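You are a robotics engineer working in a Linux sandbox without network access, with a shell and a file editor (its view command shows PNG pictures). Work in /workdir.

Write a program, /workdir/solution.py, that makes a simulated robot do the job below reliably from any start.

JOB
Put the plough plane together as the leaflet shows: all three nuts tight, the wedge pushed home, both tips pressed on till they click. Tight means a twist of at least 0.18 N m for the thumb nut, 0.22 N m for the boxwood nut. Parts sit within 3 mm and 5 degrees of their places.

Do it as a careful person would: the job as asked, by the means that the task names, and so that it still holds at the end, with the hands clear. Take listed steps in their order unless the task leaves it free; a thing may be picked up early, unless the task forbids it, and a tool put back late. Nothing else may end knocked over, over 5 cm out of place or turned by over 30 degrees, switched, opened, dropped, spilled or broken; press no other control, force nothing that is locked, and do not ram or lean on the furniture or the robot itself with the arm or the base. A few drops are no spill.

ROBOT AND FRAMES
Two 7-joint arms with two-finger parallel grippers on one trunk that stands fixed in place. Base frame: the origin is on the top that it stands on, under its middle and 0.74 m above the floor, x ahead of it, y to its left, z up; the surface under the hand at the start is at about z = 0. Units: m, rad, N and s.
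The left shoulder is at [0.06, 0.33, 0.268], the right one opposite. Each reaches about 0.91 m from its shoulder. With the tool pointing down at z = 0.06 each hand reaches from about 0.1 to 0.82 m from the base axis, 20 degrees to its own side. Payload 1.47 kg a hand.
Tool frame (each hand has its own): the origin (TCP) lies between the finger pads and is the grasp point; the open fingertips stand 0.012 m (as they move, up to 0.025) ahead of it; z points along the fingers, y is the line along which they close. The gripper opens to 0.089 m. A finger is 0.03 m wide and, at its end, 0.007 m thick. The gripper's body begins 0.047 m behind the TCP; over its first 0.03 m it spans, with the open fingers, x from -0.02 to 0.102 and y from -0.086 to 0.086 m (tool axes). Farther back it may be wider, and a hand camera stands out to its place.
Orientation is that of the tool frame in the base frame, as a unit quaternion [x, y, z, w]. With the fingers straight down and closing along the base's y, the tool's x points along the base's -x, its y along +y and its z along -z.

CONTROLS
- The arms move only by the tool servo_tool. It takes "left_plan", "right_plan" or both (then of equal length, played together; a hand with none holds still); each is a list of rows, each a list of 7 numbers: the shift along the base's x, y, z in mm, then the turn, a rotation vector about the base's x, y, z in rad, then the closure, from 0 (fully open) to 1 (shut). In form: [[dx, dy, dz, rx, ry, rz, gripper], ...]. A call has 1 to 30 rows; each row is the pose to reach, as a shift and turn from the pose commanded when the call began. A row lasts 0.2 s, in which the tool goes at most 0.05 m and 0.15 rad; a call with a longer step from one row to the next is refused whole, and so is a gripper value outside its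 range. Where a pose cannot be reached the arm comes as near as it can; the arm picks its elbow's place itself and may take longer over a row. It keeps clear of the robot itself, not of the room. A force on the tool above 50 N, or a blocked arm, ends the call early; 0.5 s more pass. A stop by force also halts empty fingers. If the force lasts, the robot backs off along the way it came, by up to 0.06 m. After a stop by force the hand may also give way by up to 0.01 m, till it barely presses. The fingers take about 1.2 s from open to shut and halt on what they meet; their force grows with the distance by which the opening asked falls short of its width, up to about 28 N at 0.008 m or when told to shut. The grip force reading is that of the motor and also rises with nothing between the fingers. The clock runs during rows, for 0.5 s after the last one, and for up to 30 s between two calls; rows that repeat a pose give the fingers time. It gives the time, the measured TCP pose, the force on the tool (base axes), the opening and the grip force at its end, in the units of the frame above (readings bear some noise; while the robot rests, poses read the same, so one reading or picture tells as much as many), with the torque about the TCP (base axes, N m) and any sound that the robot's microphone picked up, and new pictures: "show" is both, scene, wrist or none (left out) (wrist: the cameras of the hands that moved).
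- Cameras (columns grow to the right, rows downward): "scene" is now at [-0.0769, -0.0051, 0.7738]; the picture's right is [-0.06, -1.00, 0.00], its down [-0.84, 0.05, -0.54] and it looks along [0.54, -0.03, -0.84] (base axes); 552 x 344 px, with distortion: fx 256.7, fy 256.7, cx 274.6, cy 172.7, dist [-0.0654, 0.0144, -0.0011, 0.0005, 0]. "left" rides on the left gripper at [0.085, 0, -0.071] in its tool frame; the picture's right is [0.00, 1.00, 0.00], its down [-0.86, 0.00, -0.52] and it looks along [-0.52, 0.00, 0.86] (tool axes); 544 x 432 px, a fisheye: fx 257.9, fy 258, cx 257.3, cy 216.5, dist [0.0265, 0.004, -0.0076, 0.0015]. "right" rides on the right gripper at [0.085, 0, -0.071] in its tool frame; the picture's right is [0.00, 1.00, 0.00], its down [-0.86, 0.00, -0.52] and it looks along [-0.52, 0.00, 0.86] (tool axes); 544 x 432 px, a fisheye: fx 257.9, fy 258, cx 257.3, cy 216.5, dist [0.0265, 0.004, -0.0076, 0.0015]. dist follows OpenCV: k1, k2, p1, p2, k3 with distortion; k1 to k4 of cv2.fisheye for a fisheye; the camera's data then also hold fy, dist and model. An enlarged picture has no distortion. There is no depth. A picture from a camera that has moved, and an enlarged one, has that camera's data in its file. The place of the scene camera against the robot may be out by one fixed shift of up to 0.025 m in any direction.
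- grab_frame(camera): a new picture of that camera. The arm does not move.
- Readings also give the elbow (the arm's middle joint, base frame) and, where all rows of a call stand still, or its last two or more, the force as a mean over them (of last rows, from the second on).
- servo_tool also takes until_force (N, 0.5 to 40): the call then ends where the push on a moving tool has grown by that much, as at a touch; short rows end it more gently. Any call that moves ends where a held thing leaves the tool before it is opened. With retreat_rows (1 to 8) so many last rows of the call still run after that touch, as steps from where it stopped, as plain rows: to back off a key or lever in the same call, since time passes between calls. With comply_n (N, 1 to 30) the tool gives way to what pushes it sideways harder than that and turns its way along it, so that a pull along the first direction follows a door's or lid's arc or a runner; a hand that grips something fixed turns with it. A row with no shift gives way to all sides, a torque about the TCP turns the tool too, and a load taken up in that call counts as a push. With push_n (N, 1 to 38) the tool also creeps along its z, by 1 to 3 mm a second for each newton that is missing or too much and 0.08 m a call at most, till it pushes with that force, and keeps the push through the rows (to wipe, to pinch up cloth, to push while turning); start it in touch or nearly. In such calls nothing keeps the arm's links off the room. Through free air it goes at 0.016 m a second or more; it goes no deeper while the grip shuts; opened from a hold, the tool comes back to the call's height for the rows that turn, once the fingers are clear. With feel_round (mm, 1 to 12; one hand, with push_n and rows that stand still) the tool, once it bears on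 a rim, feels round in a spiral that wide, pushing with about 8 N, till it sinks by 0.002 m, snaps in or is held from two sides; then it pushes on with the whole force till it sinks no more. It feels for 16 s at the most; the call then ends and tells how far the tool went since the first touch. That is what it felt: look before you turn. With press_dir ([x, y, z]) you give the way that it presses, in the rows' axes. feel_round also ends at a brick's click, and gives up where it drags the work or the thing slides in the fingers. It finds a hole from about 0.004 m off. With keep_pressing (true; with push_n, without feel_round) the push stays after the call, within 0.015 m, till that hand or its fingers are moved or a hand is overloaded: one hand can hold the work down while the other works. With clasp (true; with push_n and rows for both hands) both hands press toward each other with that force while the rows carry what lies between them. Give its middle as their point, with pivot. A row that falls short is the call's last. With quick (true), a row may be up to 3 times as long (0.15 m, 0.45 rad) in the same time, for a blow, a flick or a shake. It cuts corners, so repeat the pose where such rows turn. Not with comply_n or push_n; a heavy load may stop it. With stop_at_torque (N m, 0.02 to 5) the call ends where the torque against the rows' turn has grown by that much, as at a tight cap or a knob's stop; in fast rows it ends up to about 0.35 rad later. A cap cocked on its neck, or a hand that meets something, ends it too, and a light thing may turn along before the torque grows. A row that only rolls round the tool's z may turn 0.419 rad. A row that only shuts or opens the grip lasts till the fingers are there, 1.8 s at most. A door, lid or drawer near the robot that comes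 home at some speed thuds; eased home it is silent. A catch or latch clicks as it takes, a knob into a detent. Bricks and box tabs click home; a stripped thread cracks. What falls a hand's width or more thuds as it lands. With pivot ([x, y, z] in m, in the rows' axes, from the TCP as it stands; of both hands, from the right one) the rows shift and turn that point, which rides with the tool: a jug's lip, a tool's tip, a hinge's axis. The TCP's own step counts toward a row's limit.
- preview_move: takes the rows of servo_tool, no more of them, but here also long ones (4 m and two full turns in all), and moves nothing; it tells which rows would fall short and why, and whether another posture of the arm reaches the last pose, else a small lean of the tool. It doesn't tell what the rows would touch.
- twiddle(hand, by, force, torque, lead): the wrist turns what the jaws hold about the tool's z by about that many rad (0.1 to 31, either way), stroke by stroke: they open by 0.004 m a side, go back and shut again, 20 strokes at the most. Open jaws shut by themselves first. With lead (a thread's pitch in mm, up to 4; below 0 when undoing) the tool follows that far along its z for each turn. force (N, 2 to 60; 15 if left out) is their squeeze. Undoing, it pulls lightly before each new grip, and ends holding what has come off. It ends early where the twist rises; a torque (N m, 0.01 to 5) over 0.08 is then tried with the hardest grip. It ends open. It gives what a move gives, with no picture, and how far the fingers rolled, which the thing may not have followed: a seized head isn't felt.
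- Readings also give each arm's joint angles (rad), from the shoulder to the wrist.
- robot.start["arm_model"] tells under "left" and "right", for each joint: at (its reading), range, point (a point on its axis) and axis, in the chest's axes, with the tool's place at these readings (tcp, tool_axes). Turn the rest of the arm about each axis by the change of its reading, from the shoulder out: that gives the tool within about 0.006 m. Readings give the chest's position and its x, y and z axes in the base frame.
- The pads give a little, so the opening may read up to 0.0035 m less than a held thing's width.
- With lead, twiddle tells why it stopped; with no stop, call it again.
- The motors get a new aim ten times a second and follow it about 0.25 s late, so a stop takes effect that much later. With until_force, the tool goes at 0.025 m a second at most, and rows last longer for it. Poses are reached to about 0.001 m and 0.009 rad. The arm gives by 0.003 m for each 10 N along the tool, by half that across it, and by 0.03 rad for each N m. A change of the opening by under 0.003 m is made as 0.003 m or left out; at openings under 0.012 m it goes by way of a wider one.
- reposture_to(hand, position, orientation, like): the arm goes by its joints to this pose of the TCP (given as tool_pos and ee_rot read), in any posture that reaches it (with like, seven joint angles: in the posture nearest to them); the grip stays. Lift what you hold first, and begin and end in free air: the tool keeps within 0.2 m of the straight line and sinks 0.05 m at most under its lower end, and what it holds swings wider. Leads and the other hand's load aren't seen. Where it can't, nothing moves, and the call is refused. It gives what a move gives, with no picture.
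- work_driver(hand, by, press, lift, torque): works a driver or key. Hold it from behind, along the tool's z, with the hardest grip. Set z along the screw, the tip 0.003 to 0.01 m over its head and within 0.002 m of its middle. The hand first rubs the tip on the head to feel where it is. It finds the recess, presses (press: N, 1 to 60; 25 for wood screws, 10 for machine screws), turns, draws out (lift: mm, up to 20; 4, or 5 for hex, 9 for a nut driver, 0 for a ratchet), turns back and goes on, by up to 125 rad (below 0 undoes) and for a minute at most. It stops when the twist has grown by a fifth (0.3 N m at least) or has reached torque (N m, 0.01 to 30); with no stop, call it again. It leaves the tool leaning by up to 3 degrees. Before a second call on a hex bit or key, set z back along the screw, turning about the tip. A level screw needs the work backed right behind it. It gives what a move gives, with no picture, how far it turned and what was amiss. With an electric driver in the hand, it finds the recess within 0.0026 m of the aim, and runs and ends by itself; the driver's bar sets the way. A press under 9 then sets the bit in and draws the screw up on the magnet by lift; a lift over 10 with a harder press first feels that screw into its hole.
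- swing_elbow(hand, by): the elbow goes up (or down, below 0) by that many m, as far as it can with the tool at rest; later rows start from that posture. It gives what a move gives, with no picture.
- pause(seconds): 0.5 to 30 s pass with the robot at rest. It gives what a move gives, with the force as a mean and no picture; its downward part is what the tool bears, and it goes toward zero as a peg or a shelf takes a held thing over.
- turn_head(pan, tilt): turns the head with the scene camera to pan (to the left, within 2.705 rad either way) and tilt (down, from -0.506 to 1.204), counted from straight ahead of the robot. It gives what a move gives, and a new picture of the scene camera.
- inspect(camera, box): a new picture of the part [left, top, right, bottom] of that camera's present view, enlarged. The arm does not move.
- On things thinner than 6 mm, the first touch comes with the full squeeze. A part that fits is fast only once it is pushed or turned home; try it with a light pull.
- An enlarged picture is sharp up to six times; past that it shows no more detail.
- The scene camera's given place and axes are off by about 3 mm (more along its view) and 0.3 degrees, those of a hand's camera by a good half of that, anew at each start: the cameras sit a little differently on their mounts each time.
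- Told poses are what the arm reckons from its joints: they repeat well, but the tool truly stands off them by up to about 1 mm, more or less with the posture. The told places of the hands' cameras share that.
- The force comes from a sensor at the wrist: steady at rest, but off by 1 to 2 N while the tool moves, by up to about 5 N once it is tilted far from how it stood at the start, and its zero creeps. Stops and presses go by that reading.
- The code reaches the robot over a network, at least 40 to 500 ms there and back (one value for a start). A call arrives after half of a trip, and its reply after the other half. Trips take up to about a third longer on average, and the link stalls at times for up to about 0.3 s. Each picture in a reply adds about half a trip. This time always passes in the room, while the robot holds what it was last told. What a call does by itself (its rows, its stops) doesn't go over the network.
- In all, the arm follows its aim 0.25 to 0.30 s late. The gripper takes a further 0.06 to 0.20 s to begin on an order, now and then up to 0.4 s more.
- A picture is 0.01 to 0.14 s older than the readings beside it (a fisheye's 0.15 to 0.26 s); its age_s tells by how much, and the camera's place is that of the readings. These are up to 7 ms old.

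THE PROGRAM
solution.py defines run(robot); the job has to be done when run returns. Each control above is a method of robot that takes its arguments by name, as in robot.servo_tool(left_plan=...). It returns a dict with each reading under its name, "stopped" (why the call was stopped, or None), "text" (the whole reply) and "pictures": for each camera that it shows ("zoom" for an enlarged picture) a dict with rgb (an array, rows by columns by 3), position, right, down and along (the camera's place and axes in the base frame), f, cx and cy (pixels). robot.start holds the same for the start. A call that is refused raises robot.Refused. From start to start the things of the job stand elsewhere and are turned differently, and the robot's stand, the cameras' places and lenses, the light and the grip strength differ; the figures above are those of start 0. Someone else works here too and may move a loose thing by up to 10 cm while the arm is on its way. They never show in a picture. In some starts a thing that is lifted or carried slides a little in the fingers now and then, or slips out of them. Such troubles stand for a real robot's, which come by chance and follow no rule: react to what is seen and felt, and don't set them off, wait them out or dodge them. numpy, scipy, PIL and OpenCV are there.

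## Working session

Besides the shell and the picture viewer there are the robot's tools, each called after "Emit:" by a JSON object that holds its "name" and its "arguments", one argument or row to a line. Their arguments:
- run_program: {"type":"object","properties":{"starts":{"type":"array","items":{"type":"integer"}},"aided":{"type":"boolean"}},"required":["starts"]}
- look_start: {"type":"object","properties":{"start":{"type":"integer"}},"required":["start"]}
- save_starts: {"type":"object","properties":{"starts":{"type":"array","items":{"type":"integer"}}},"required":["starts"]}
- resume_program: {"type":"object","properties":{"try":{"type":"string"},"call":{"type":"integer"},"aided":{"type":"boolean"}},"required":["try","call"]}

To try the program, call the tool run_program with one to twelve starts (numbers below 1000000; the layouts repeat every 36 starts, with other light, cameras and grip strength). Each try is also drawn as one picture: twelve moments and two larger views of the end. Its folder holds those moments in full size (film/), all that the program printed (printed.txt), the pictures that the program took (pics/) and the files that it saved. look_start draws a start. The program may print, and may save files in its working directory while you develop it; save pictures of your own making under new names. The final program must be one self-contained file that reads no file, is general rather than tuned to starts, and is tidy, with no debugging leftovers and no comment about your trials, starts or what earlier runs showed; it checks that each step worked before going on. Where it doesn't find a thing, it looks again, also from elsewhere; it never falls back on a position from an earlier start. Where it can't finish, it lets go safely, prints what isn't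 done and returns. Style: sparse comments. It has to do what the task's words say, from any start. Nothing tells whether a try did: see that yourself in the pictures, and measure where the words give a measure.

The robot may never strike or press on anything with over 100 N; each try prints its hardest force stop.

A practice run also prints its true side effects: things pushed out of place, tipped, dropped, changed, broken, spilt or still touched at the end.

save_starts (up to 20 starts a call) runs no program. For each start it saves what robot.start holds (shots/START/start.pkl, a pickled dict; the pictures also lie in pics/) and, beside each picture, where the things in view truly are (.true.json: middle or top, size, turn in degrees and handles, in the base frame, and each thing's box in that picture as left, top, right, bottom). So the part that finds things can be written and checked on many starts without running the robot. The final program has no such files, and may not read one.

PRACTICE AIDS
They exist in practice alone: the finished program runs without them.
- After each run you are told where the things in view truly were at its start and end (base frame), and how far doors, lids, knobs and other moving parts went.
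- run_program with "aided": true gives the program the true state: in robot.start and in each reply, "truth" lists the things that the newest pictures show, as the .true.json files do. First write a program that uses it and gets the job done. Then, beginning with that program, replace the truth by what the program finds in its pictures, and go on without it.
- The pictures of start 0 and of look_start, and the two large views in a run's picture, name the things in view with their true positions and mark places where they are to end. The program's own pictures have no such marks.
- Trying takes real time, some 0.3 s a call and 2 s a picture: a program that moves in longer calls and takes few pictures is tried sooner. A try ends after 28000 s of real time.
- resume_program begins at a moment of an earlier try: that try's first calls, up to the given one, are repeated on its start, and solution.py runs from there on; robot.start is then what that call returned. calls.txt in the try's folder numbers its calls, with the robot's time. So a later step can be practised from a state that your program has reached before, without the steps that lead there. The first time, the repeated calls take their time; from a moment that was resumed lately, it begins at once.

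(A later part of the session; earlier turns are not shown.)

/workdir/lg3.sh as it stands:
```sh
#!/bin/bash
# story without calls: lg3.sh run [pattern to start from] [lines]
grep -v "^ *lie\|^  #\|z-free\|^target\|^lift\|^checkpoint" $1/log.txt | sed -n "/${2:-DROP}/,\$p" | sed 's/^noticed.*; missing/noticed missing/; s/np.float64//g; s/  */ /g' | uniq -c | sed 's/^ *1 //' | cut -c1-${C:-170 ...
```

Emit:
{"name": "run_program", "arguments": {
  "starts": [219,220,221,222,223,224,225,226,227,228,229,230]
}}

```text
start 219: the program ran to its end; ended at 736 s after 291 calls; force stops 0; side effects: none; picture: runs/049_start219/film.png
truly, at the start (base frame, m): plough stock middle [0.58, 0.176, 0.02], turned 151.0 degrees; wedge middle [0.798, 0.046, 0.006], turned 160.0 degrees; depth stop middle [0.129, -0.066, 0.009], turned -15.0 degrees; spacer collar middle [0.628, 0.022, 0.006], turned -104.0 degrees; brass washer middle [0.255, 0.035, 0.019], turned -180.0 degrees; spacer collar middle [0.779, -0.185, 0.006], turned -48.0 degrees; brass washer middle [0.2, 0.035, 0.019], turned 180.0 degrees; thumb nut middle [0.272, -0.203, 0.008], turned 148.0 degrees; boxwood nut middle [0.273, -0.106, 0.008], turned 38.0 degrees; arm tip middle [0.398, -0.214, 0.009], turned -27.0 degrees; boxwood nut middle [0.246, 0.223, 0.008], turned -9.0 degrees; arm tip middle [0.412, 0.041, 0.009], turned -157.0 degrees; plough fence middle [0.45, -0.056, 0.061], turned 180.0 degrees; leaflet middle [0.398, -0.367, 0.133], turned -178.0 degrees
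truly, at the end (base frame, m): plough stock middle [0.451, -0.036, 0.07], turned -180.0 degrees; wedge middle [0.426, -0.015, 0.065], turned -50.0 degrees; depth stop middle [0.451, -0.038, 0.086], turned 180.0 degrees; spacer collar middle [0.511, -0.036, 0.044], turned -119.0 degrees; brass washer middle [0.511, -0.036, 0.082], turned -164.0 degrees; brass washer middle [0.391, -0.035, 0.082], turned -164.0 degrees; thumb nut middle [0.451, -0.032, 0.09], turned -66.0 degrees; boxwood nut middle [0.51, -0.036, 0.092], turned -169.0 degrees; arm tip middle [0.39, -0.036, 0.113], turned -43.0 degrees; boxwood nut middle [0.39, -0.036, 0.092], turned 101.0 degrees; arm tip middle [0.51, -0.036, 0.113], turned 98.0 degrees; leaflet middle [0.398, -0.367, 0.133], turned -178.0 degrees
With the spacer collar: the spacer collar is not where it was.
The plough plane is assembled.

start 220: the program ran to its end; ended at 658 s after 289 calls; force stops 0; side effects: none; picture: runs/049_start220/film.png
truly, at the start (base frame, m): plough stock middle [0.43, -0.171, 0.02], turned -112.0 degrees; wedge middle [0.429, 0.161, 0.006], turned 26.0 degrees; depth stop middle [0.607, -0.07, 0.009], turned -4.0 degrees; spacer collar middle [0.289, 0.025, 0.006], turned -89.0 degrees; brass washer middle [0.695, -0.035, 0.019], turned 0.0 degrees; spacer collar middle [0.25, -0.117, 0.006], turned 54.0 degrees; brass washer middle [0.75, -0.035, 0.019], turned 0.0 degrees; thumb nut middle [0.551, 0.185, 0.008], turned -29.0 degrees; boxwood nut middle [0.76, 0.153, 0.008], turned -166.0 degrees; arm tip middle [0.589, -0.246, 0.009], turned 74.0 degrees; boxwood nut middle [0.692, 0.038, 0.008], turned -53.0 degrees; arm tip middle [0.361, 0.012, 0.009],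 turned 177.0 degrees; plough fence middle [0.5, 0.056, 0.061], turned 0.0 degrees; leaflet middle [0.54, 0.358, 0.133], turned 1.0 degrees
truly, at the end (base frame, m): plough stock middle [0.499, 0.036, 0.07], turned 0.0 degrees; wedge middle [0.524, 0.016, 0.065], turned 130.0 degrees; depth stop middle [0.499, 0.038, 0.086], turned 0.0 degrees; spacer collar middle [0.44, 0.036, 0.044], turned -105.0 degrees; brass washer middle [0.44, 0.036, 0.082], turned 16.0 degrees; spacer collar middle [0.56, 0.036, 0.044], turned -36.0 degrees; brass washer middle [0.56, 0.036, 0.082], turned 1.0 degrees; thumb nut middle [0.499, 0.032, 0.09], turned 28.0 degrees; boxwood nut middle [0.559, 0.036, 0.092], turned 20.0 degrees; arm tip middle [0.559, 0.036, 0.113], turned 90.0 degrees; boxwood nut middle [0.439, 0.036, 0.092], turned 75.0 degrees; arm tip middle [0.439, 0.036, 0.113], turned 42.0 degrees; leaflet middle [0.54, 0.358, 0.133], turned 1.0 degrees
With the spacer collar: the spacer collar was not caught by the fingers.
The plough plane is assembled.

start 221: the program ran to its end; ended at 720 s after 317 calls; force stops 0; side effects: none; picture: runs/049_start221/film.png
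truly, at the start (base frame, m): plough stock middle [0.772, 0.188, 0.02], turned 23.0 degrees; wedge middle [0.742, -0.067, 0.006], turned -72.0 degrees; depth stop middle [0.324, -0.09, 0.009], turned 53.0 degrees; spacer collar middle [0.725, -0.2, 0.006], turned -35.0 degrees; brass washer middle [0.305, 0.035, 0.019], turned -180.0 degrees; spacer collar middle [0.577, 0.164, 0.006], turned -139.0 degrees; brass washer middle [0.25, 0.035, 0.019], turned -180.0 degrees; thumb nut middle [0.211, -0.082, 0.008], turned -69.0 degrees; boxwood nut middle [0.385, -0.198, 0.008], turned 64.0 degrees; arm tip middle [0.283, 0.099, 0.009], turned 7.0 degrees; boxwood nut middle [0.421, 0.102, 0.008], turned 120.0 degrees; arm tip middle [0.553, -0.13, 0.009], turned -59.0 degrees; plough fence middle [0.5, -0.056, 0.061], turned -180.0 degrees; leaflet middle [0.424, -0.366, 0.133], turned -177.0 degrees
truly, at the end (base frame, m): plough stock middle [0.499, -0.034, 0.07], turned 180.0 degrees; wedge middle [0.474, -0.014, 0.065], turned -50.0 degrees; depth stop middle [0.499, -0.037, 0.086], turned 179.0 degrees; spacer collar middle [0.439, -0.035, 0.044], turned -3.0 degrees; brass washer middle [0.559, -0.034, 0.082], turned -165.0 degrees; spacer collar middle [0.56, -0.034, 0.044], turned -153.0 degrees; brass washer middle [0.44, -0.035, 0.082], turned -164.0 degrees; thumb nut middle [0.499, -0.03, 0.09], turned 107.0 degrees; boxwood nut middle [0.439, -0.034, 0.092], turned 176.0 degrees; arm tip middle [0.439, -0.034, 0.113], turned 5.0 degrees; boxwood nut middle [0.559, -0.034, 0.092], turned -98.0 degrees; arm tip middle [0.559, -0.034, 0.113], turned 0.0 degrees; leaflet middle [0.424, -0.366, 0.133], turned -177.0 degrees
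With the depth stop: the part slipped out of the fingers.
With the boxwood nut: the boxwood nut was not caught by the fingers.
The plough plane is assembled.

start 222: the program ran to its end; ended at 819 s after 300 calls; force stops 0; side effects: none; picture: runs/049_start222/film.png
truly, at the start (base frame, m): plough stock middle [0.854, 0.125, 0.02], turned 80.0 degrees; wedge middle [0.652, 0.028, 0.006], turned -123.0 degrees; depth stop middle [0.342, -0.151, 0.009], turned -138.0 degrees; spacer collar middle [0.404, 0.025, 0.006], turned -73.0 degrees; brass washer middle [0.305, 0.035, 0.019], turned -180.0 degrees; spacer collar middle [0.718, -0.091, 0.006], turned 130.0 degrees; brass washer middle [0.25, 0.035, 0.019], turned -180.0 degrees; thumb nut middle [0.178, -0.093, 0.008], turned 17.0 degrees; boxwood nut middle [0.315, -0.066, 0.008], turned 177.0 degrees; arm tip middle [0.222, -0.204, 0.009], turned 63.0 degrees; boxwood nut middle [0.132, 0.072, 0.008], turned -83.0 degrees; arm tip middle [0.389, 0.088, 0.009], turned 83.0 degrees; leaflet middle [0.554, -0.352, 0.133], turned -174.0 degrees; plough fence middle [0.5, -0.056, 0.061], turned -180.0 degrees
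truly, at the end (base frame, m): plough stock middle [0.5, -0.035, 0.07], turned 180.0 degrees; wedge middle [0.475, -0.015, 0.065], turned -50.0 degrees; depth stop middle [0.5, -0.038, 0.086], turned 180.0 degrees; spacer collar middle [0.56, -0.036, 0.044], turned -9.0 degrees; brass washer middle [0.56, -0.035, 0.082], turned -165.0 degrees; brass washer middle [0.44, -0.035, 0.082], turned -164.0 degrees; thumb nut middle [0.5, -0.031, 0.09], turned -168.0 degrees; boxwood nut middle [0.56, -0.035, 0.092], turned -12.0 degrees; arm tip middle [0.44, -0.035, 0.113], turned 93.0 degrees; boxwood nut middle [0.44, -0.035, 0.092], turned 137.0 degrees; arm tip middle [0.56, -0.035, 0.113], turned 83.0 degrees; leaflet middle [0.554, -0.352, 0.133], turned -174.0 degrees
With the boxwood nut: the boxwood nut is not where it was.
With the boxwood nut: the part slipped out of the fingers.
The plough plane is assembled.

start 223: the program ran to its end; ended at 604 s after 277 calls; force stops 0; side effects: none; picture: runs/049_start223/film.png
truly, at the start (base frame, m): plough stock middle [0.738, 0.075, 0.02], turned 178.0 degrees; wedge middle [0.491, 0.099, 0.006], turned -74.0 degrees; depth stop middle [0.2, -0.095, 0.009], turned -113.0 degrees; spacer collar middle [0.613, -0.043, 0.006], turned 104.0 degrees; brass washer middle [0.255, 0.035, 0.019], turned -180.0 degrees; spacer collar middle [0.575, -0.158, 0.006], turned 78.0 degrees; brass washer middle [0.2, 0.035, 0.019], turned -180.0 degrees; thumb nut middle [0.177, -0.233, 0.008], turned -84.0 degrees; boxwood nut middle [0.324, 0.061, 0.008], turned -72.0 degrees; arm tip middle [0.265, -0.08, 0.009], turned 67.0 degrees; boxwood nut middle [0.229, -0.154, 0.008], turned 166.0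 degrees; arm tip middle [0.361, -0.206, 0.009], turned 99.0 degrees; plough fence middle [0.45, -0.056, 0.061], turned -180.0 degrees; leaflet middle [0.39, -0.371, 0.133], turned 178.0 degrees
truly, at the end (base frame, m): plough stock middle [0.45, -0.035, 0.07], turned -180.0 degrees; wedge middle [0.425, -0.015, 0.065], turned -50.0 degrees; depth stop middle [0.45, -0.038, 0.086], turned -180.0 degrees; spacer collar middle [0.51, -0.036, 0.044], turned 89.0 degrees; brass washer middle [0.51, -0.035, 0.082], turned -165.0 degrees; spacer collar middle [0.39, -0.035, 0.044], turned 77.0 degrees; brass washer middle [0.39, -0.036, 0.082], turned -164.0 degrees; thumb nut middle [0.45, -0.031, 0.09], turned 76.0 degrees; boxwood nut middle [0.51, -0.035, 0.092], turned 54.0 degrees; arm tip middle [0.51, -0.035, 0.113], turned 82.0 degrees; boxwood nut middle [0.39, -0.035, 0.092], turned -23.0 degrees; arm tip middle [0.39, -0.035, 0.113], turned 99.0 degrees; leaflet middle [0.39, -0.371, 0.133], turned 178.0 degrees
The plough plane is assembled.

start 224: the program ran to its end; ended at 895 s after 418 calls; force stops 0; side effects: none; picture: runs/049_start224/film.png
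truly, at the start (base frame, m): plough stock middle [0.206, 0.157, 0.02], turned 151.0 degrees; wedge middle [0.507, -0.044, 0.006], turned -8.0 degrees; depth stop middle [0.698, 0.282, 0.014], turned -161.0 degrees; spacer collar middle [0.266, 0.008, 0.006], turned -114.0 degrees; brass washer middle [0.695, -0.035, 0.019], turned 0.0 degrees; spacer collar middle [0.237, -0.06, 0.006], turned 10.0 degrees; brass washer middle [0.75, -0.035, 0.019], turned 0.0 degrees; thumb nut middle [0.695, 0.116, 0.008], turned 117.0 degrees; boxwood nut middle [0.482, 0.189, 0.008], turned 90.0 degrees; arm tip middle [0.399, 0.196, 0.009], turned 165.0 degrees; boxwood nut middle [0.745, 0.273, 0.008], turned 95.0 degrees; arm tip middle [0.652, -0.137, 0.009], turned -143.0 degrees; leaflet middle [0.415, 0.362, 0.133], turned -3.0 degrees; plough fence middle [0.5, 0.056, 0.061], turned 0.0 degrees
truly, at the end (base frame, m): plough stock middle [0.5, 0.036, 0.07], turned 1.0 degrees; wedge middle [0.525, 0.015, 0.065], turned 131.0 degrees; depth stop middle [0.5, 0.038, 0.086], turned 0.0 degrees; spacer collar middle [0.44, 0.035, 0.044], turned -129.0 degrees; brass washer middle [0.44, 0.035, 0.082], turned 16.0 degrees; spacer collar middle [0.56, 0.036, 0.044], turned -20.0 degrees; brass washer middle [0.56, 0.036, 0.082], turned 13.0 degrees; thumb nut middle [0.5, 0.031, 0.09], turned -126.0 degrees; boxwood nut middle [0.44, 0.035, 0.092], turned -127.0 degrees; arm tip middle [0.44, 0.035, 0.113], turned 179.0 degrees; boxwood nut middle [0.56, 0.036, 0.092], turned -156.0 degrees; arm tip middle [0.56, 0.036, 0.113], turned -127.0 degrees; leaflet middle [0.415, 0.362, 0.133], turned -3.0 degrees
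With the wedge: the wedge was not caught by the fingers.
With the wedge: the wedge is not where it was.
With the arm tip: the arm tip does not go in.
With the arm tip: the arm tip does not go in.
With the arm tip: the arm tip does not go in.
The plough plane is assembled.

start 225: the program ran to its end; ended at 770 s after 301 calls; force stops 0; side effects: none; picture: runs/049_start225/film.png
truly, at the start (base frame, m): plough stock middle [0.559, 0.155, 0.02], turned -102.0 degrees; wedge middle [0.798, -0.15, 0.006], turned -158.0 degrees; depth stop middle [0.393, 0.121, 0.014], turned 8.0 degrees; spacer collar middle [0.665, 0.03, 0.006], turned 26.0 degrees; brass washer middle [0.305, 0.035, 0.019], turned -180.0 degrees; spacer collar middle [0.694, 0.149, 0.006], turned 65.0 degrees; brass washer middle [0.25, 0.035, 0.019], turned 180.0 degrees; thumb nut middle [0.048, -0.061, 0.008], turned 4.0 degrees; boxwood nut middle [0.429, 0.154, 0.008], turned 94.0 degrees; arm tip middle [0.307, -0.022, 0.009], turned -152.0 degrees; boxwood nut middle [0.312, -0.207, 0.008], turned -147.0 degrees; arm tip middle [0.363, 0.109, 0.009], turned 91.0 degrees; plough fence middle [0.5, -0.056, 0.061], turned 180.0 degrees; leaflet middle [0.55, -0.376, 0.133], turned -179.0 degrees
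truly, at the end (base frame, m): plough stock middle [0.5, -0.036, 0.07], turned 180.0 degrees; wedge middle [0.476, -0.015, 0.065], turned -50.0 degrees; depth stop middle [0.5, -0.038, 0.086], turned -179.0 degrees; spacer collar middle [0.56, -0.036, 0.044], turned 26.0 degrees; brass washer middle [0.56, -0.035, 0.082], turned -165.0 degrees; spacer collar middle [0.441, -0.036, 0.044], turned 35.0 degrees; brass washer middle [0.441, -0.036, 0.082], turned -165.0 degrees; thumb nut middle [0.5, -0.031, 0.09], turned -150.0 degrees; boxwood nut middle [0.56, -0.035, 0.092], turned -126.0 degrees; arm tip middle [0.56, -0.035, 0.113], turned -108.0 degrees; boxwood nut middle [0.44, -0.036, 0.092], turned -9.0 degrees; arm tip middle [0.44, -0.036, 0.113], turned 75.0 degrees; leaflet middle [0.55, -0.376, 0.133], turned -179.0 degrees
The plough plane is assembled.

start 226: the program ran to its end; ended at 684 s after 304 calls; force stops 0; side effects: none; picture: runs/049_start226/film.png
truly, at the start (base frame, m): plough stock middle [0.732, 0.12, 0.02], turned -17.0 degrees; wedge middle [0.597, -0.138, 0.006], turned -2.0 degrees; depth stop middle [0.341, 0.041, 0.017], turned -131.0 degrees; spacer collar middle [0.379, 0.02, 0.006], turned -171.0 degrees; brass washer middle [0.305, 0.035, 0.019], turned -180.0 degrees; spacer collar middle [0.53, 0.082, 0.006], turned -136.0 degrees; brass washer middle [0.25, 0.035, 0.019], turned 180.0 degrees; thumb nut middle [0.229, -0.151, 0.008], turned 89.0 degrees; boxwood nut middle [0.304, 0.166, 0.008], turned -83.0 degrees; arm tip middle [0.083, -0.15, 0.009], turned -133.0 degrees; boxwood nut middle [0.094, -0.001, 0.008], turned 104.0 degrees; arm tip middle [0.411, -0.21, 0.009],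 turned 157.0 degrees; leaflet middle [0.447, -0.352, 0.133], turned 178.0 degrees; plough fence middle [0.5, -0.056, 0.061], turned 180.0 degrees
truly, at the end (base frame, m): plough stock middle [0.5, -0.036, 0.07], turned -180.0 degrees; wedge middle [0.475, -0.015, 0.065], turned -50.0 degrees; depth stop middle [0.5, -0.038, 0.086], turned -179.0 degrees; spacer collar middle [0.44, -0.036, 0.044], turned -140.0 degrees; brass washer middle [0.56, -0.035, 0.082], turned -165.0 degrees; spacer collar middle [0.56, -0.036, 0.044], turned -135.0 degrees; brass washer middle [0.44, -0.036, 0.082], turned -165.0 degrees; thumb nut middle [0.5, -0.031, 0.09], turned -96.0 degrees; boxwood nut middle [0.56, -0.035, 0.092], turned 57.0 degrees; arm tip middle [0.44, -0.035, 0.113], turned -118.0 degrees; boxwood nut middle [0.44, -0.035, 0.092], turned -85.0 degrees; arm tip middle [0.56, -0.035, 0.113], turned 157.0 degrees; leaflet middle [0.447, -0.352, 0.133], turned 178.0 degrees
The plough plane is assembled.

start 227: the program ran to its end; ended at 797 s after 304 calls; force stops 0; side effects: none; picture: runs/049_start227/film.png
truly, at the start (base frame, m): plough stock middle [0.732, 0.012, 0.02], turned -83.0 degrees; wedge middle [0.875, -0.156, 0.006], turned -121.0 degrees; depth stop middle [0.205, 0.105, 0.009], turned -119.0 degrees; spacer collar middle [0.539, -0.197, 0.006], turned -169.0 degrees; brass washer middle [0.305, 0.035, 0.019], turned -180.0 degrees; spacer collar middle [0.634, -0.133, 0.006], turned 112.0 degrees; brass washer middle [0.25, 0.035, 0.019], turned 180.0 degrees; thumb nut middle [0.138, -0.067, 0.008], turned -99.0 degrees; boxwood nut middle [0.439, 0.116, 0.008], turned 65.0 degrees; arm tip middle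 [0.387, 0.06, 0.009], turned 16.0 degrees; boxwood nut middle [0.327, -0.151, 0.008], turned 73.0 degrees; arm tip middle [0.199, 0.13, 0.009], turned 144.0 degrees; leaflet middle [0.424, -0.359, 0.133], turned -176.0 degrees; plough fence middle [0.5, -0.056, 0.061], turned 180.0 degrees
truly, at the end (base frame, m): plough stock middle [0.5, -0.036, 0.07], turned -180.0 degrees; wedge middle [0.475, -0.015, 0.065], turned -50.0 degrees; depth stop middle [0.5, -0.038, 0.086], turned -180.0 degrees; spacer collar middle [0.561, -0.036, 0.044], turned -154.0 degrees; brass washer middle [0.561, -0.036, 0.082], turned -165.0 degrees; spacer collar middle [0.44, -0.035, 0.044], turned 113.0 degrees; brass washer middle [0.44, -0.036, 0.082], turned -163.0 degrees; thumb nut middle [0.5, -0.032, 0.09], turned 76.0 degrees; boxwood nut middle [0.56, -0.036, 0.092], turned -153.0 degrees; arm tip middle [0.56, -0.036, 0.113], turned 15.0 degrees; boxwood nut middle [0.44, -0.035, 0.092], turned -132.0 degrees; arm tip middle [0.44, -0.035, 0.113], turned 158.0 degrees; leaflet middle [0.424, -0.359, 0.133], turned -176.0 degrees
With the stock: the part slipped out of the fingers.
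With the wedge: the wedge was not caught by the fingers.
The plough plane is assembled.

start 228: the program ran to its end; ended at 676 s after 290 calls; force stops 0; side effects: none; picture: runs/049_start228/film.png
truly, at the start (base frame, m): plough stock middle [0.627, 0.184, 0.02], turned -32.0 degrees; wedge middle [0.497, -0.151, 0.006], turned 141.0 degrees; depth stop middle [0.237, 0.111, 0.009], turned -54.0 degrees; spacer collar middle [0.667, -0.17, 0.006], turned -100.0 degrees; brass washer middle [0.305, 0.035, 0.019], turned -180.0 degrees; spacer collar middle [0.688, 0.008, 0.006], turned -27.0 degrees; brass washer middle [0.25, 0.035, 0.019], turned 180.0 degrees; thumb nut middle [0.212, -0.075, 0.008], turned -149.0 degrees; boxwood nut middle [0.417, 0.074, 0.008], turned 172.0 degrees; arm tip middle [0.375, -0.193, 0.009], turned 167.0 degrees; boxwood nut middle [0.325, -0.066, 0.008], turned -115.0 degrees; arm tip middle [0.244, -0.185, 0.009], turned -160.0 degrees; leaflet middle [0.533, -0.35, 0.133], turned -179.0 degrees; plough fence middle [0.5, -0.056, 0.061], turned 180.0 degrees
truly, at the end (base frame, m): plough stock middle [0.5, -0.036, 0.07], turned 180.0 degrees; wedge middle [0.476, -0.015, 0.065], turned -50.0 degrees; depth stop middle [0.5, -0.038, 0.086], turned -180.0 degrees; spacer collar middle [0.561, -0.036, 0.044], turned -70.0 degrees; brass washer middle [0.561, -0.035, 0.082], turned -165.0 degrees; spacer collar middle [0.44, -0.036, 0.044], turned -44.0 degrees; brass washer middle [0.441, -0.035, 0.082], turned -162.0 degrees; thumb nut middle [0.5, -0.032, 0.09], turned 26.0 degrees; boxwood nut middle [0.56, -0.036, 0.092], turned -46.0 degrees; arm tip middle [0.56, -0.036, 0.113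], turned 167.0 degrees; boxwood nut middle [0.44, -0.035, 0.092], turned 41.0 degrees; arm tip middle [0.44, -0.035, 0.113], turned -130.0 degrees; leaflet middle [0.533, -0.35, 0.133], turned -179.0 degrees
With the spacer collar: the spacer collar was not caught by the fingers.
The plough plane is assembled.

start 229: the program ran to its end; ended at 647 s after 270 calls; force stops 0; side effects: none; picture: runs/049_start229/film.png
truly, at the start (base frame, m): plough stock middle [0.729, 0.215, 0.02], turned 37.0 degrees; wedge middle [0.787, -0.035, 0.006], turned -179.0 degrees; depth stop middle [0.504, 0.068, 0.009], turned 10.0 degrees; spacer collar middle [0.663, -0.214, 0.006], turned 109.0 degrees; brass washer middle [0.355, 0.035, 0.019], turned -180.0 degrees; spacer collar middle [0.571, 0.042, 0.006], turned 125.0 degrees; brass washer middle [0.3, 0.035, 0.019], turned 180.0 degrees; thumb nut middle [0.348, -0.212, 0.008], turned 159.0 degrees; boxwood nut middle [0.53, 0.136, 0.008], turned -159.0 degrees; arm tip middle [0.395, -0.075, 0.009], turned 163.0 degrees; boxwood nut middle [0.341, -0.034, 0.008], turned 179.0 degrees; arm tip middle [0.524, -0.215, 0.009], turned 43.0 degrees; leaflet middle [0.465, -0.356, 0.133], turned -179.0 degrees; plough fence middle [0.55, -0.056, 0.061], turned 180.0 degrees
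truly, at the end (base frame, m): plough stock middle [0.55, -0.036, 0.07], turned 180.0 degrees; wedge middle [0.525, -0.015, 0.065], turned -50.0 degrees; depth stop middle [0.55, -0.038, 0.086], turned 180.0 degrees; spacer collar middle [0.49, -0.036, 0.044], turned 64.0 degrees; brass washer middle [0.61, -0.036, 0.082], turned -165.0 degrees; spacer collar middle [0.611, -0.035, 0.044], turned 125.0 degrees; brass washer middle [0.49, -0.036, 0.082], turned 180.0 degrees; thumb nut middle [0.55, -0.031, 0.09], turned -69.0 degrees; boxwood nut middle [0.61, -0.035, 0.092], turned -31.0 degrees; arm tip middle [0.61, -0.035, 0.113], turned 178.0 degrees; boxwood nut middle [0.49, -0.035, 0.092], turned -41.0 degrees; arm tip middle [0.49, -0.035, 0.113], turned 43.0 degrees; leaflet middle [0.465, -0.356, 0.133], turned -179.0 degrees
The plough plane is assembled.

start 230: the program ran to its end; ended at 637 s after 279 calls; force stops 0; side effects: none; picture: runs/049_start230/film.png
truly, at the start (base frame, m): plough stock middle [0.722, 0.008, 0.02], turned 11.0 degrees; wedge middle [0.457, -0.148, 0.006], turned -150.0 degrees; depth stop middle [0.345, -0.15, 0.009], turned 20.0 degrees; spacer collar middle [0.591, 0.205, 0.006], turned -40.0 degrees; brass washer middle [0.255, 0.035, 0.019], turned -180.0 degrees; spacer collar middle [0.559, 0.041, 0.006], turned 4.0 degrees; brass washer middle [0.2, 0.035, 0.019], turned -180.0 degrees; thumb nut middle [0.471, 0.127, 0.008], turned -98.0 degrees; boxwood nut middle [0.273, -0.058, 0.008], turned 158.0 degrees; arm tip middle [0.48, -0.212, 0.009], turned -172.0 degrees; boxwood nut middle [0.197, -0.15, 0.008], turned 76.0 degrees; arm tip middle [0.624, -0.19, 0.009], turned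 151.0 degrees; plough fence middle [0.45, -0.056, 0.061], turned -180.0 degrees; leaflet middle [0.37, -0.375, 0.133], turned 180.0 degrees
truly, at the end (base frame, m): plough stock middle [0.449, -0.036, 0.07], turned -180.0 degrees; wedge middle [0.424, -0.015, 0.065], turned -50.0 degrees; depth stop middle [0.449, -0.038, 0.086], turned -180.0 degrees; spacer collar middle [0.39, -0.035, 0.044], turned -70.0 degrees; brass washer middle [0.509, -0.035, 0.082], turned -163.0 degrees; spacer collar middle [0.51, -0.035, 0.044], turned -11.0 degrees; brass washer middle [0.389, -0.036, 0.082], turned -163.0 degrees; thumb nut middle [0.449, -0.031, 0.09], turned 32.0 degrees; boxwood nut middle [0.509, -0.035, 0.092], turned -44.0 degrees; arm tip middle [0.509, -0.035, 0.113], turned 173.0 degrees; boxwood nut middle [0.389, -0.035, 0.092], turned -114.0 degrees; arm tip middle [0.389, -0.035, 0.113], turned 151.0 degrees; leaflet middle [0.37, -0.375, 0.133], turned 180.0 degrees
The plough plane is assembled.
```

```bash
cd /workdir; ls; ls runs | tail -30
```

```text
build.py
dev
dev_bak1
dev_bak2
dev_bak3
dev_bak4
dev_bak5
dev_bak6
dev_bak7
final_v1.py
lg.sh
lg2.sh
lg3.sh
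mont.py
pics
runs
shots
solution.py
start0
tab.py
047_start200
047_start201
047_start202
047_start203
047_start204
047_start205
047_start206
047_start207
048_start208
048_start209
048_start210
048_start211
048_start212
048_start213
048_start214
048_start215
048_start216
048_start217
049_start219
049_start220
049_start221
049_start222
049_start223
049_start224
049_start225
049_start226
049_start227
049_start228
049_start229
049_start230
```

```bash
cd /workdir; python3 /tmp/stat.py "arm tip" 049; C=190 ./lg3.sh runs/049_start224 "pick arm tip" 80
```

```text
049_start219 l(0, 0) [-1.35 -0.72 -0.00] 0.0 0.96 free [-0.24 -0.12 -0.36] [-0.79 0.48 -0.00] 0.96 T[1.53 -1.15 -0.00] -0.0 0.78 f7.0 t-0.88
049_start219 l(0, 0) [0.64 -0.55 -0.00] 0.0 0.87 free [-1.20 -0.19 -1.28] [-0.93 -0.20 -0.00] 0.94 T[1.62 -1.53 -0.00] 0.0 0.87 f7.0 t0.01
049_start220 r(0, -0.011) [-0.02 0.03 -0.00] 0.0 0.74 free [-2.00 0.05 -2.06] [0.12 0.08 0.00] 0.88 T[1.52 1.12 -0.00] 0.0 0.91 f7.0 t0.02
049_start220 r(0, 0) [0.16 0.18 -0.00] -0.0 0.81 free [-1.60 0.15 -1.86] [0.80 0.24 0.00] 0.85 T[1.56 0.35 -0.00] 0.0 0.88 f7.0 t-0.48
049_start221 l(0, -0.006) [0.33 -0.06 -0.00] 0.0 0.91 free [-0.94 -0.05 -0.95] [-0.34 -0.16 0.00] 0.93 T[0.80 -1.59 -0.00] 0.0 0.81 f6.43 t-5.88
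049_start221 l(0, 0) [-3.13 -0.27 0.00] 0.0 0.9 free [1.07 -0.04 1.13] [-0.38 0.08 -0.00] 0.93 T[-0.51 -1.58 -0.00] 0.0 0.75 f2.81 f7.0 t-5.47
049_start222 l(0, 0) [-1.22 0.61 -0.00] 0.0 0.9 free [0.03 0.19 -0.10] [1.18 0.69 0.01] 0.88 T[0.82 -0.10 0.00] 0.0 0.78 f7.0 t-1.28
049_start222 l(0, 0) [-0.89 -0.03 0.00] -0.0 0.9 free [0.16 0.04 0.10] [0.22 0.45 0.00] 0.93 T[0.99 -0.37 -0.00] -0.0 0.85 f2.24 f7.0 t-1.18
049_start223 l(0, 0) [0.05 0.08 -0.00] 0.0 0.87 free [-0.89 -0.06 -1.07] [-0.23 0.29 -0.00] 0.89 T[1.35 -0.77 -0.00] -0.0 0.82 f7.0 t-0.78
049_start223 l(0, 0) [-1.65 0.15 -0.00] -0.0 0.87 free [-0.45 0.18 -0.59] [0.73 0.59 0.00] 0.93 T[1.46 -1.63 -0.00] 0.0 0.83 f0.71 f2.62 f0.71 f1.67 f0.9 f7.0 t-1.68
049_start224 r(0, 0) [1.64 0.80 -0.00] -0.0 0.6 free [-2.18 -0.32 -2.64] [0.31 0.05 0.00] 0.87 T[0.16 0.18 -0.00] -0.0 0.72 f4.52 f-1.57 f4.9 f5.29 f-1.0 f-2.33 f-0.43 f-2.33 f-1.76 FAIL
049_start224 r(0, 0) [0.27 -0.04 -0.00] -0.0 0.58 free [-2.35 -0.43 -2.83] [-0.20 0.18 -0.00] 0.87 T[0.36 0.16 0.00] 0.0 0.77 f0.14 f-2.33 f5.48 f-2.33 f-1.0 f-2.33 f5.48 f-2.33 f-1.57 FAIL
049_start224 r(0, 0) [-0.05 -0.09 -0.00] 0.0 0.59 free [-2.35 -0.35 -2.85] [0.38 0.43 -0.00] 0.88 T[0.39 -0.01 0.00] 0.0 0.77 f-0.81 f-1.95 f5.29 f-2.14 f-2.71 f-3.86 f-1.57 f-3.86 f-3.1 FAIL
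049_start224 r(0, 0) [-0.25 0.30 -0.00] 0.0 0.83 free [-0.85 0.00 -1.02] [0.33 0.39 0.00] 0.83 T[0.23 -0.17 0.00] 0.0 0.78 f7.0 t-0.38
049_start224 r(0, 0) [-0.53 0.10 -0.00] 0.0 0.87 free [-0.55 0.09 -0.74] [0.46 0.80 -0.00] 0.88 T[0.59 -0.18 -0.00] 0.0 0.68 f7.0 t-0.48
049_start225 l(0, 0) [0.33 -0.54 -0.00] 0.0 0.81 free [-1.44 0.05 -1.64] [-0.27 0.26 0.00] 0.92 T[1.53 -0.85 -0.00] 0.0 0.74 f6.62 t0.11
049_start225 l(0, 0) [-0.72 -0.21 -0.00] 0.0 0.83 free [-0.51 -0.00 -0.57] [-0.00 0.14 0.00] 0.89 T[1.46 -1.42 -0.00] -0.0 0.89 f7.0 t-0.98
049_start226 l(0, 0) [0.18 0.08 -0.00] -0.0 0.74 free [-1.19 0.08 -1.43] [0.27 0.20 0.00] 0.75 T[2.29 -0.95 -0.00] 0.0 0.79 f7.0 t-0.18
049_start226 l(0.3, 0) [-0.03 0.05 -0.00] 0.0 0.87 free [-0.60 -0.00 -1.27] [-0.08 0.13 -0.03] 0.87 T[1.29 -0.83 -0.00] -0.0 0.84 f7.0 t-0.40
049_start227 l(0, 0) [0.06 -0.91 -0.00] 0.0 0.88 free [-0.94 0.04 -1.11] [-0.19 0.26 -0.00] 0.89 T[1.55 -1.38 -0.00] -0.0 0.71 f7.0 t-0.88
049_start227 l(0, 0) [0.60 -0.82 -0.00] -0.0 0.74 free [-1.54 0.04 -1.88] [-0.71 0.32 0.00] 0.89 T[1.36 -1.80 -0.00] -0.0 0.78 f7.0 t-0.09
049_start228 l(0, 0) [-0.06 -0.64 -0.00] -0.0 0.69 free [-1.86 0.18 -2.29] [-0.10 0.52 0.00] 0.83 T[0.54 1.02 -0.00] 0.0 0.77 f7.0 t-0.09
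049_start228 l(0, 0) [-1.32 -0.47 -0.00] 0.0 0.85 free [-1.17 -0.06 -1.44] [-0.60 0.63 0.00] 0.91 T[0.36 0.99 -0.00] -0.0 0.83 f2.05 f7.0 t-0.79
049_start229 l(0, 0) [0.02 -0.42 -0.00] 0.0 0.85 free [-0.81 -0.04 -1.01] [-0.52 0.54 0.00] 0.89 T[1.03 -1.32 0.00] 0.0 0.83 f1.48 f7.0 t-0.39
049_start229 l(0.15, 0) [-0.01 -0.33 -0.00] 0.0 0.92 free [-0.56 -0.05 -0.86] [-0.32 0.11 -0.05] 0.92 T[0.53 -0.91 -0.00] 0.0 0.86 f7.0 t-0.44
049_start230 l(0, 0) [-0.75 -0.12 -0.00] 0.0 0.94 free [-0.23 -0.02 -0.25] [-0.11 -0.01 0.00] 0.92 T[0.87 -1.80 -0.00] 0.0 0.84 f2.05 f7.0 t-1.09
049_start230 l(0.3, 0) [0.96 -0.31 -0.00] -0.0 0.84 free [-0.93 0.06 -1.94] [0.19 0.47 0.06] 0.87 T[-0.04 -0.87 0.00] -0.0 0.85 f3.0 f0.14 f7.0 t0.40
== pick arm tip [0.40 0.20 0.00] [((0.03), 'right', (0, 0)), ((0.06), 'right', (0, 0))]
look arm tip [0.27 0.38 0.00] 0.0 0.96 tilt 0.0 
held [ 1.64 0.80 -0.00] -0.0 0.6 free [-2.18 -0.32 -2.64] [0.31 0.05 0.00] 0.87
feel 0 in by 4.52
feel 1 in by -1.57
feel 2 in by 4.9
feel 3 in by 5.29
feel 4 in by -1.0
feel 5 in by -2.33
feel 6 in by -0.43
feel 7 in by -2.33
feel 8 in by -1.76
FAILED the arm tip does not go in ['set_tip:2185', 'feel_in:2003']
held [ 0.27 -0.04 -0.00] -0.0 0.58 free [-2.35 -0.43 -2.83] [-0.20 0.18 -0.00] 0.87
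feel 0 in by 0.14
feel 1 in by -2.33
feel 2 in by 5.48
feel 3 in by -2.33
feel 4 in by -1.0
feel 5 in by -2.33
feel 6 in by 5.48
feel 7 in by -2.33
feel 8 in by -1.57
FAILED the arm tip does not go in ['set_tip:2185', 'feel_in:2003']
held [-0.05 -0.09 -0.00] 0.0 0.59 free [-2.35 -0.35 -2.85] [ 0.38 0.43 -0.00] 0.88
feel 0 in by -0.81
feel 1 in by -1.95
feel 2 in by 5.29
feel 3 in by -2.14
feel 4 in by -2.71
feel 5 in by -3.86
feel 6 in by -1.57
feel 7 in by -3.86
feel 8 in by -3.1
FAILED the arm tip does not go in ['set_tip:2185', 'feel_in:2003']
== pick arm tip [ 0.47 -0.05 -0.00] [((0.01), 'right', (0, 0)), ((0.04), 'right', (0, 0))]
look arm tip [-1.11 -0.98 -0.00] 0.0 0.91 tilt 0.0 
held [-0.25 0.30 -0.00] 0.0 0.83 free [-0.85 0.00 -1.02] [0.33 0.39 0.00] 0.83
feel 0 in by 7.0
tip at [-0.64 1.61 -0.38]
gap arm tip [ 0.17 -0.17 0.53] 0.94 
== pick arm tip [ 0.65 -0.14 0.00] [((0.0), 'right', (0, 0)), ((0.01), 'right', (0, 0))]
look arm tip [ 0.27 1.67 -0.00] -0.0 0.98 tilt 0.0 
held [-0.53 0.10 -0.00] 0.0 0.87 free [-0.55 0.09 -0.74] [ 0.46 0.80 -0.00] 0.88
feel 0 in by 7.0
tip at [-0.46 0.93 -0.48]
gap arm tip [-0.57 0.94 -0.22] 0.89 
```

```bash
cd /workdir; grep -n "def " dev/h_job.py; sed -n '/def measure_hold/,/def nudge/p' dev/h_job.py
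```

```text
8:    def __init__(self, robot):
17:    def free_hand(self):
21:    def park(self, h):
33:    def use(self, h):
40:    def calibrate(self, h):
57:    def go(self, h, options):
73:    def look_out(self, point):
96:    def find_fence(self):
112:    def spot_fence(self, pan):
124:    def missing(self):
128:    def survey(self, wide=False):
150:    def notice(self, views, middle, half, balls):
160:    def search(self, near=None, kind=None):
177:    def lose(self, part, why):
181:    def close_look(self, part):
198:    def lie_of(self, part, view, pose):
205:        def judged(guess, loose):
228:    def take(self, part, choose):
265:    def let_go(self, slack=SLACK):
272:    def put_down(self, worth):
281:        def aside(pose):
322:    def __init__(self, kind, place, depth, begin, finish, yaw=0.0, way=UP):
333:    def __init__(self, run, pitch, snug, least, tight):
344:    def __init__(self, robot):
348:        def on_arms(kind, z, steps):
361:    def seatings(self, grasp, seat):
377:    def direct_grasps(self, part, seat):
388:    def shuffled(self, options, seat):
392:    def shelve(self, kind):
396:        def worth(part):
406:    def any_grasps(self, part):
410:    def pick(self, seat):
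434:    def expected(self, seat):
437:    def locate(self, seat, view):
458:    def measure_hold(self, view):
482:    def bring(self, seat):
504:    def gap(self, seat):
523:    def sight(self, seat):
544:    def nudge(self, seat, index, size):
550:    def feel_in(self, seat, goal, inside, force, size):
564:    def leave_on(self, seat, slack=SLACK):
568:    def slide_on(self, seat):
583:    def press(self, seat, out, opening, force):
598:    def tamp(self, seat):
614:    def start_nut(self, seat):
650:    def roll(self, angle, width, pace=0.41, sink=0.0, lift=0.0, end=None, **options):
659:    def pull_up(self, limit):
671:    def tighten(self, seat):
684:        def regrip():
710:    def enter_wedge(self, seat):
719:    def drive_wedge(self, seat):
741:    def set_tip(self, seat):
751:    def press_tip(self, seat):
762:    def recover(self, seat, trouble):
779:    def draw_back(self, seat):
788:    def fill(self, seat):
812:    def abandon(self):
819:    def withdraw(self, seat):
829:    def run(self):
847:def run(robot):
    def measure_hold(self, view):
        """Update how the part sits in the fingers."""
        part, tool = self.carried, self.rig.pose(self.hand)
        kind, spin, margin = part.kind, 0 if part.kind.round else 0.05, 0.3 if part.kind is TIP else 0.04
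        expected, pose, support = tool * self.grasp.tool.inv(), None, 0.0
        for slid in (0, 0.003, 0.006, -0.003):
            found, merit = fit([view], kind.shape, expected.shifted(-UP * slid), 0.008 if kind is WEDGE else 0.004, spin,
                               rise=0.002 * (kind is not TIP))
            if pose is None or merit > support + margin:
                pose, support = found, merit
        free, better = fit([view], kind.shape, pose, 0.003, spin / 5, rise=0.003, rock=(0.002, 0.08) if kind is WEDGE else 0.06,
                           axes=rot(UP * heading(tool.m[:, 0])))
        log('held', flat([0, 0, 0], -heading(tool.m[:, 0]))(pose.p - expected.p) / MM, np.degrees(wrap(pose.yaw - expected.yaw)), support,  #DBG
            'free', flat([0, 0, 0], -heading(tool.m[:, 0]))(free.p - pose.p) / MM, np.degrees(tool.m.T @ rotvec(free.m @ pose.m.T)), better)  #DBG
        if better > support + margin + 0.06 or kind is WEDGE:
            pose, support = free, better
        if support < 0.35:
            raise Awkward(f"the {kind.name} has shifted in the fingers")
        rise, ray = (pose.p - expected.p)[2], pose(kind.middle) - view.pose.p
        if kind.round and -0.002 < rise < 0.003:
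            # So small a change of height is more likely the camera's error, which the seat's picture shares.
            pose = pose.shifted(-ray * rise / ray[2])
        part.pose, self.grasp.tool = pose, pose.inv() * tool

    def bring(self, seat):
        """Carry the part in front of its seat, and return the tool's pose for the seat as the camera finds it."""
        rig, room, h, part = self.rig, self.room, self.hand, self.carried
        way = room.fence.m @ seat.way
        options = self.seatings(self.grasp, seat)
        choice = self.go(h, [(x.shifted(way * (seat.depth + 0.024)), [x.turned(-UP * a) for a in np.linspace(0, sweep, 4)])
                             for _, x, sweep in options])
        seat.sweep = options[choice][2]
        part.pose = rig.pose(h) * self.grasp.tool.inv()
        if seat is self.seats[0]:
            pose, support = fit([rig.zoom(h, room.fence.p, 0.3)], FENCE, room.fence, 0.008, 0.02, others=room.shapes(FENCE))
            log('fence', (pose.p - room.fence.p) / MM, np.degrees(wrap(pose.yaw - room.fence.yaw)), support)  #DBG
            room.fence = pose if support > 0.5 else room.fence
        seat.place = self.expected(seat)
        entry = seat.place.p + way * seat.depth
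        view = rig.zoom(h, (entry + part.middle) / 2, min(0.24, 2 * part.kind.radius + 0.055))
        self.measure_hold(view)
        if seat is not self.stock:
            self.locate(seat, view)
        overlay(view, 'bring', [(part.kind.shape, part.pose), self.drawn])  #DBG
        return (flat(seat.place.p, part.pose.yaw) if part.kind.round else seat.place) * self.grasp.tool

    def gap(self, seat):
        """How far the part stands out from its seat."""
        rig, h, part = self.rig, self.hand, seat.part
        facing = heading(rig.pose(h).m[:, 0])
        for turn in (None, 0, 0.9, -0.9):
            if turn is not None:
                spot = (part.middle + (seat.kind is WEDGE) * 0.037 * part.pose.m[:, 0]) * [1, 1, 0] + UP * (ARM_TOP + 0.04)
                legs = rig.plan(h, Pose(spot, pointing(facing + turn)))
                if not legs:
                    continue
                rig.travel(h, Pose(spot, pointing(facing + turn)), legs=legs)
                rig.grip(h, 0.04)
            pose, support = self.sight(seat)
            if support > 0.42:
                part.pose = pose
                return (pose.p - seat.place.p) @ (self.room.fence.m @ seat.way)
        seat.part = None
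        self.lose(part, "is not on its seat")

    def sight(self, seat):
        """The part's pose on its way in, by a picture from where the hand is, and the support for it."""
        rig, kind, part = self.rig, seat.kind, seat.part
        way = self.room.fence.m @ seat.way
        view = rig.zoom(self.hand, seat.place(kind.middle) + way * 0.012, min(0.26, 2 * kind.radius + 0.06))
        if kind is not TIP:
            self.locate(seat, view)
        across = unit(np.cross(UP, way if kind is WEDGE else seat.place.p - view.pose.p))
        best = None, 0.0
        expected = (part.pose.p - seat.place.p) @ way
        for out in sorted(np.arange(0, seat.depth + 0.004, 0.004), key=lambda d: abs(d - expected)):
            best = max(best, fit([view], kind.shape, seat.place.shifted(way * out), 0.003, 0 if kind.round else 0.03,
                                 others=self.room.shapes(part), axes=np.c_[way, across, np.cross(way, across)]), key=lambda pair: pair[1])
            if best[1] > 0.58:
                break
        log('gap', kind.name, best[0] and seat.place.inv()(best[0].p) / MM, best[1], best[0] and truth_note(rig, kind, best[0]), truth_note(rig, STOCK, seat.place * seat.pose.inv() * self.stock.pose) * seat.on_stock)  #DBG
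        overlay(view, 'gap', [(kind.shape, best[0] or seat.place, self.room.shapes(part)), self.drawn])  #DBG
        return best

    # ------------------------------------------------------------ putting it on

    def nudge(self, seat, index, size):
```

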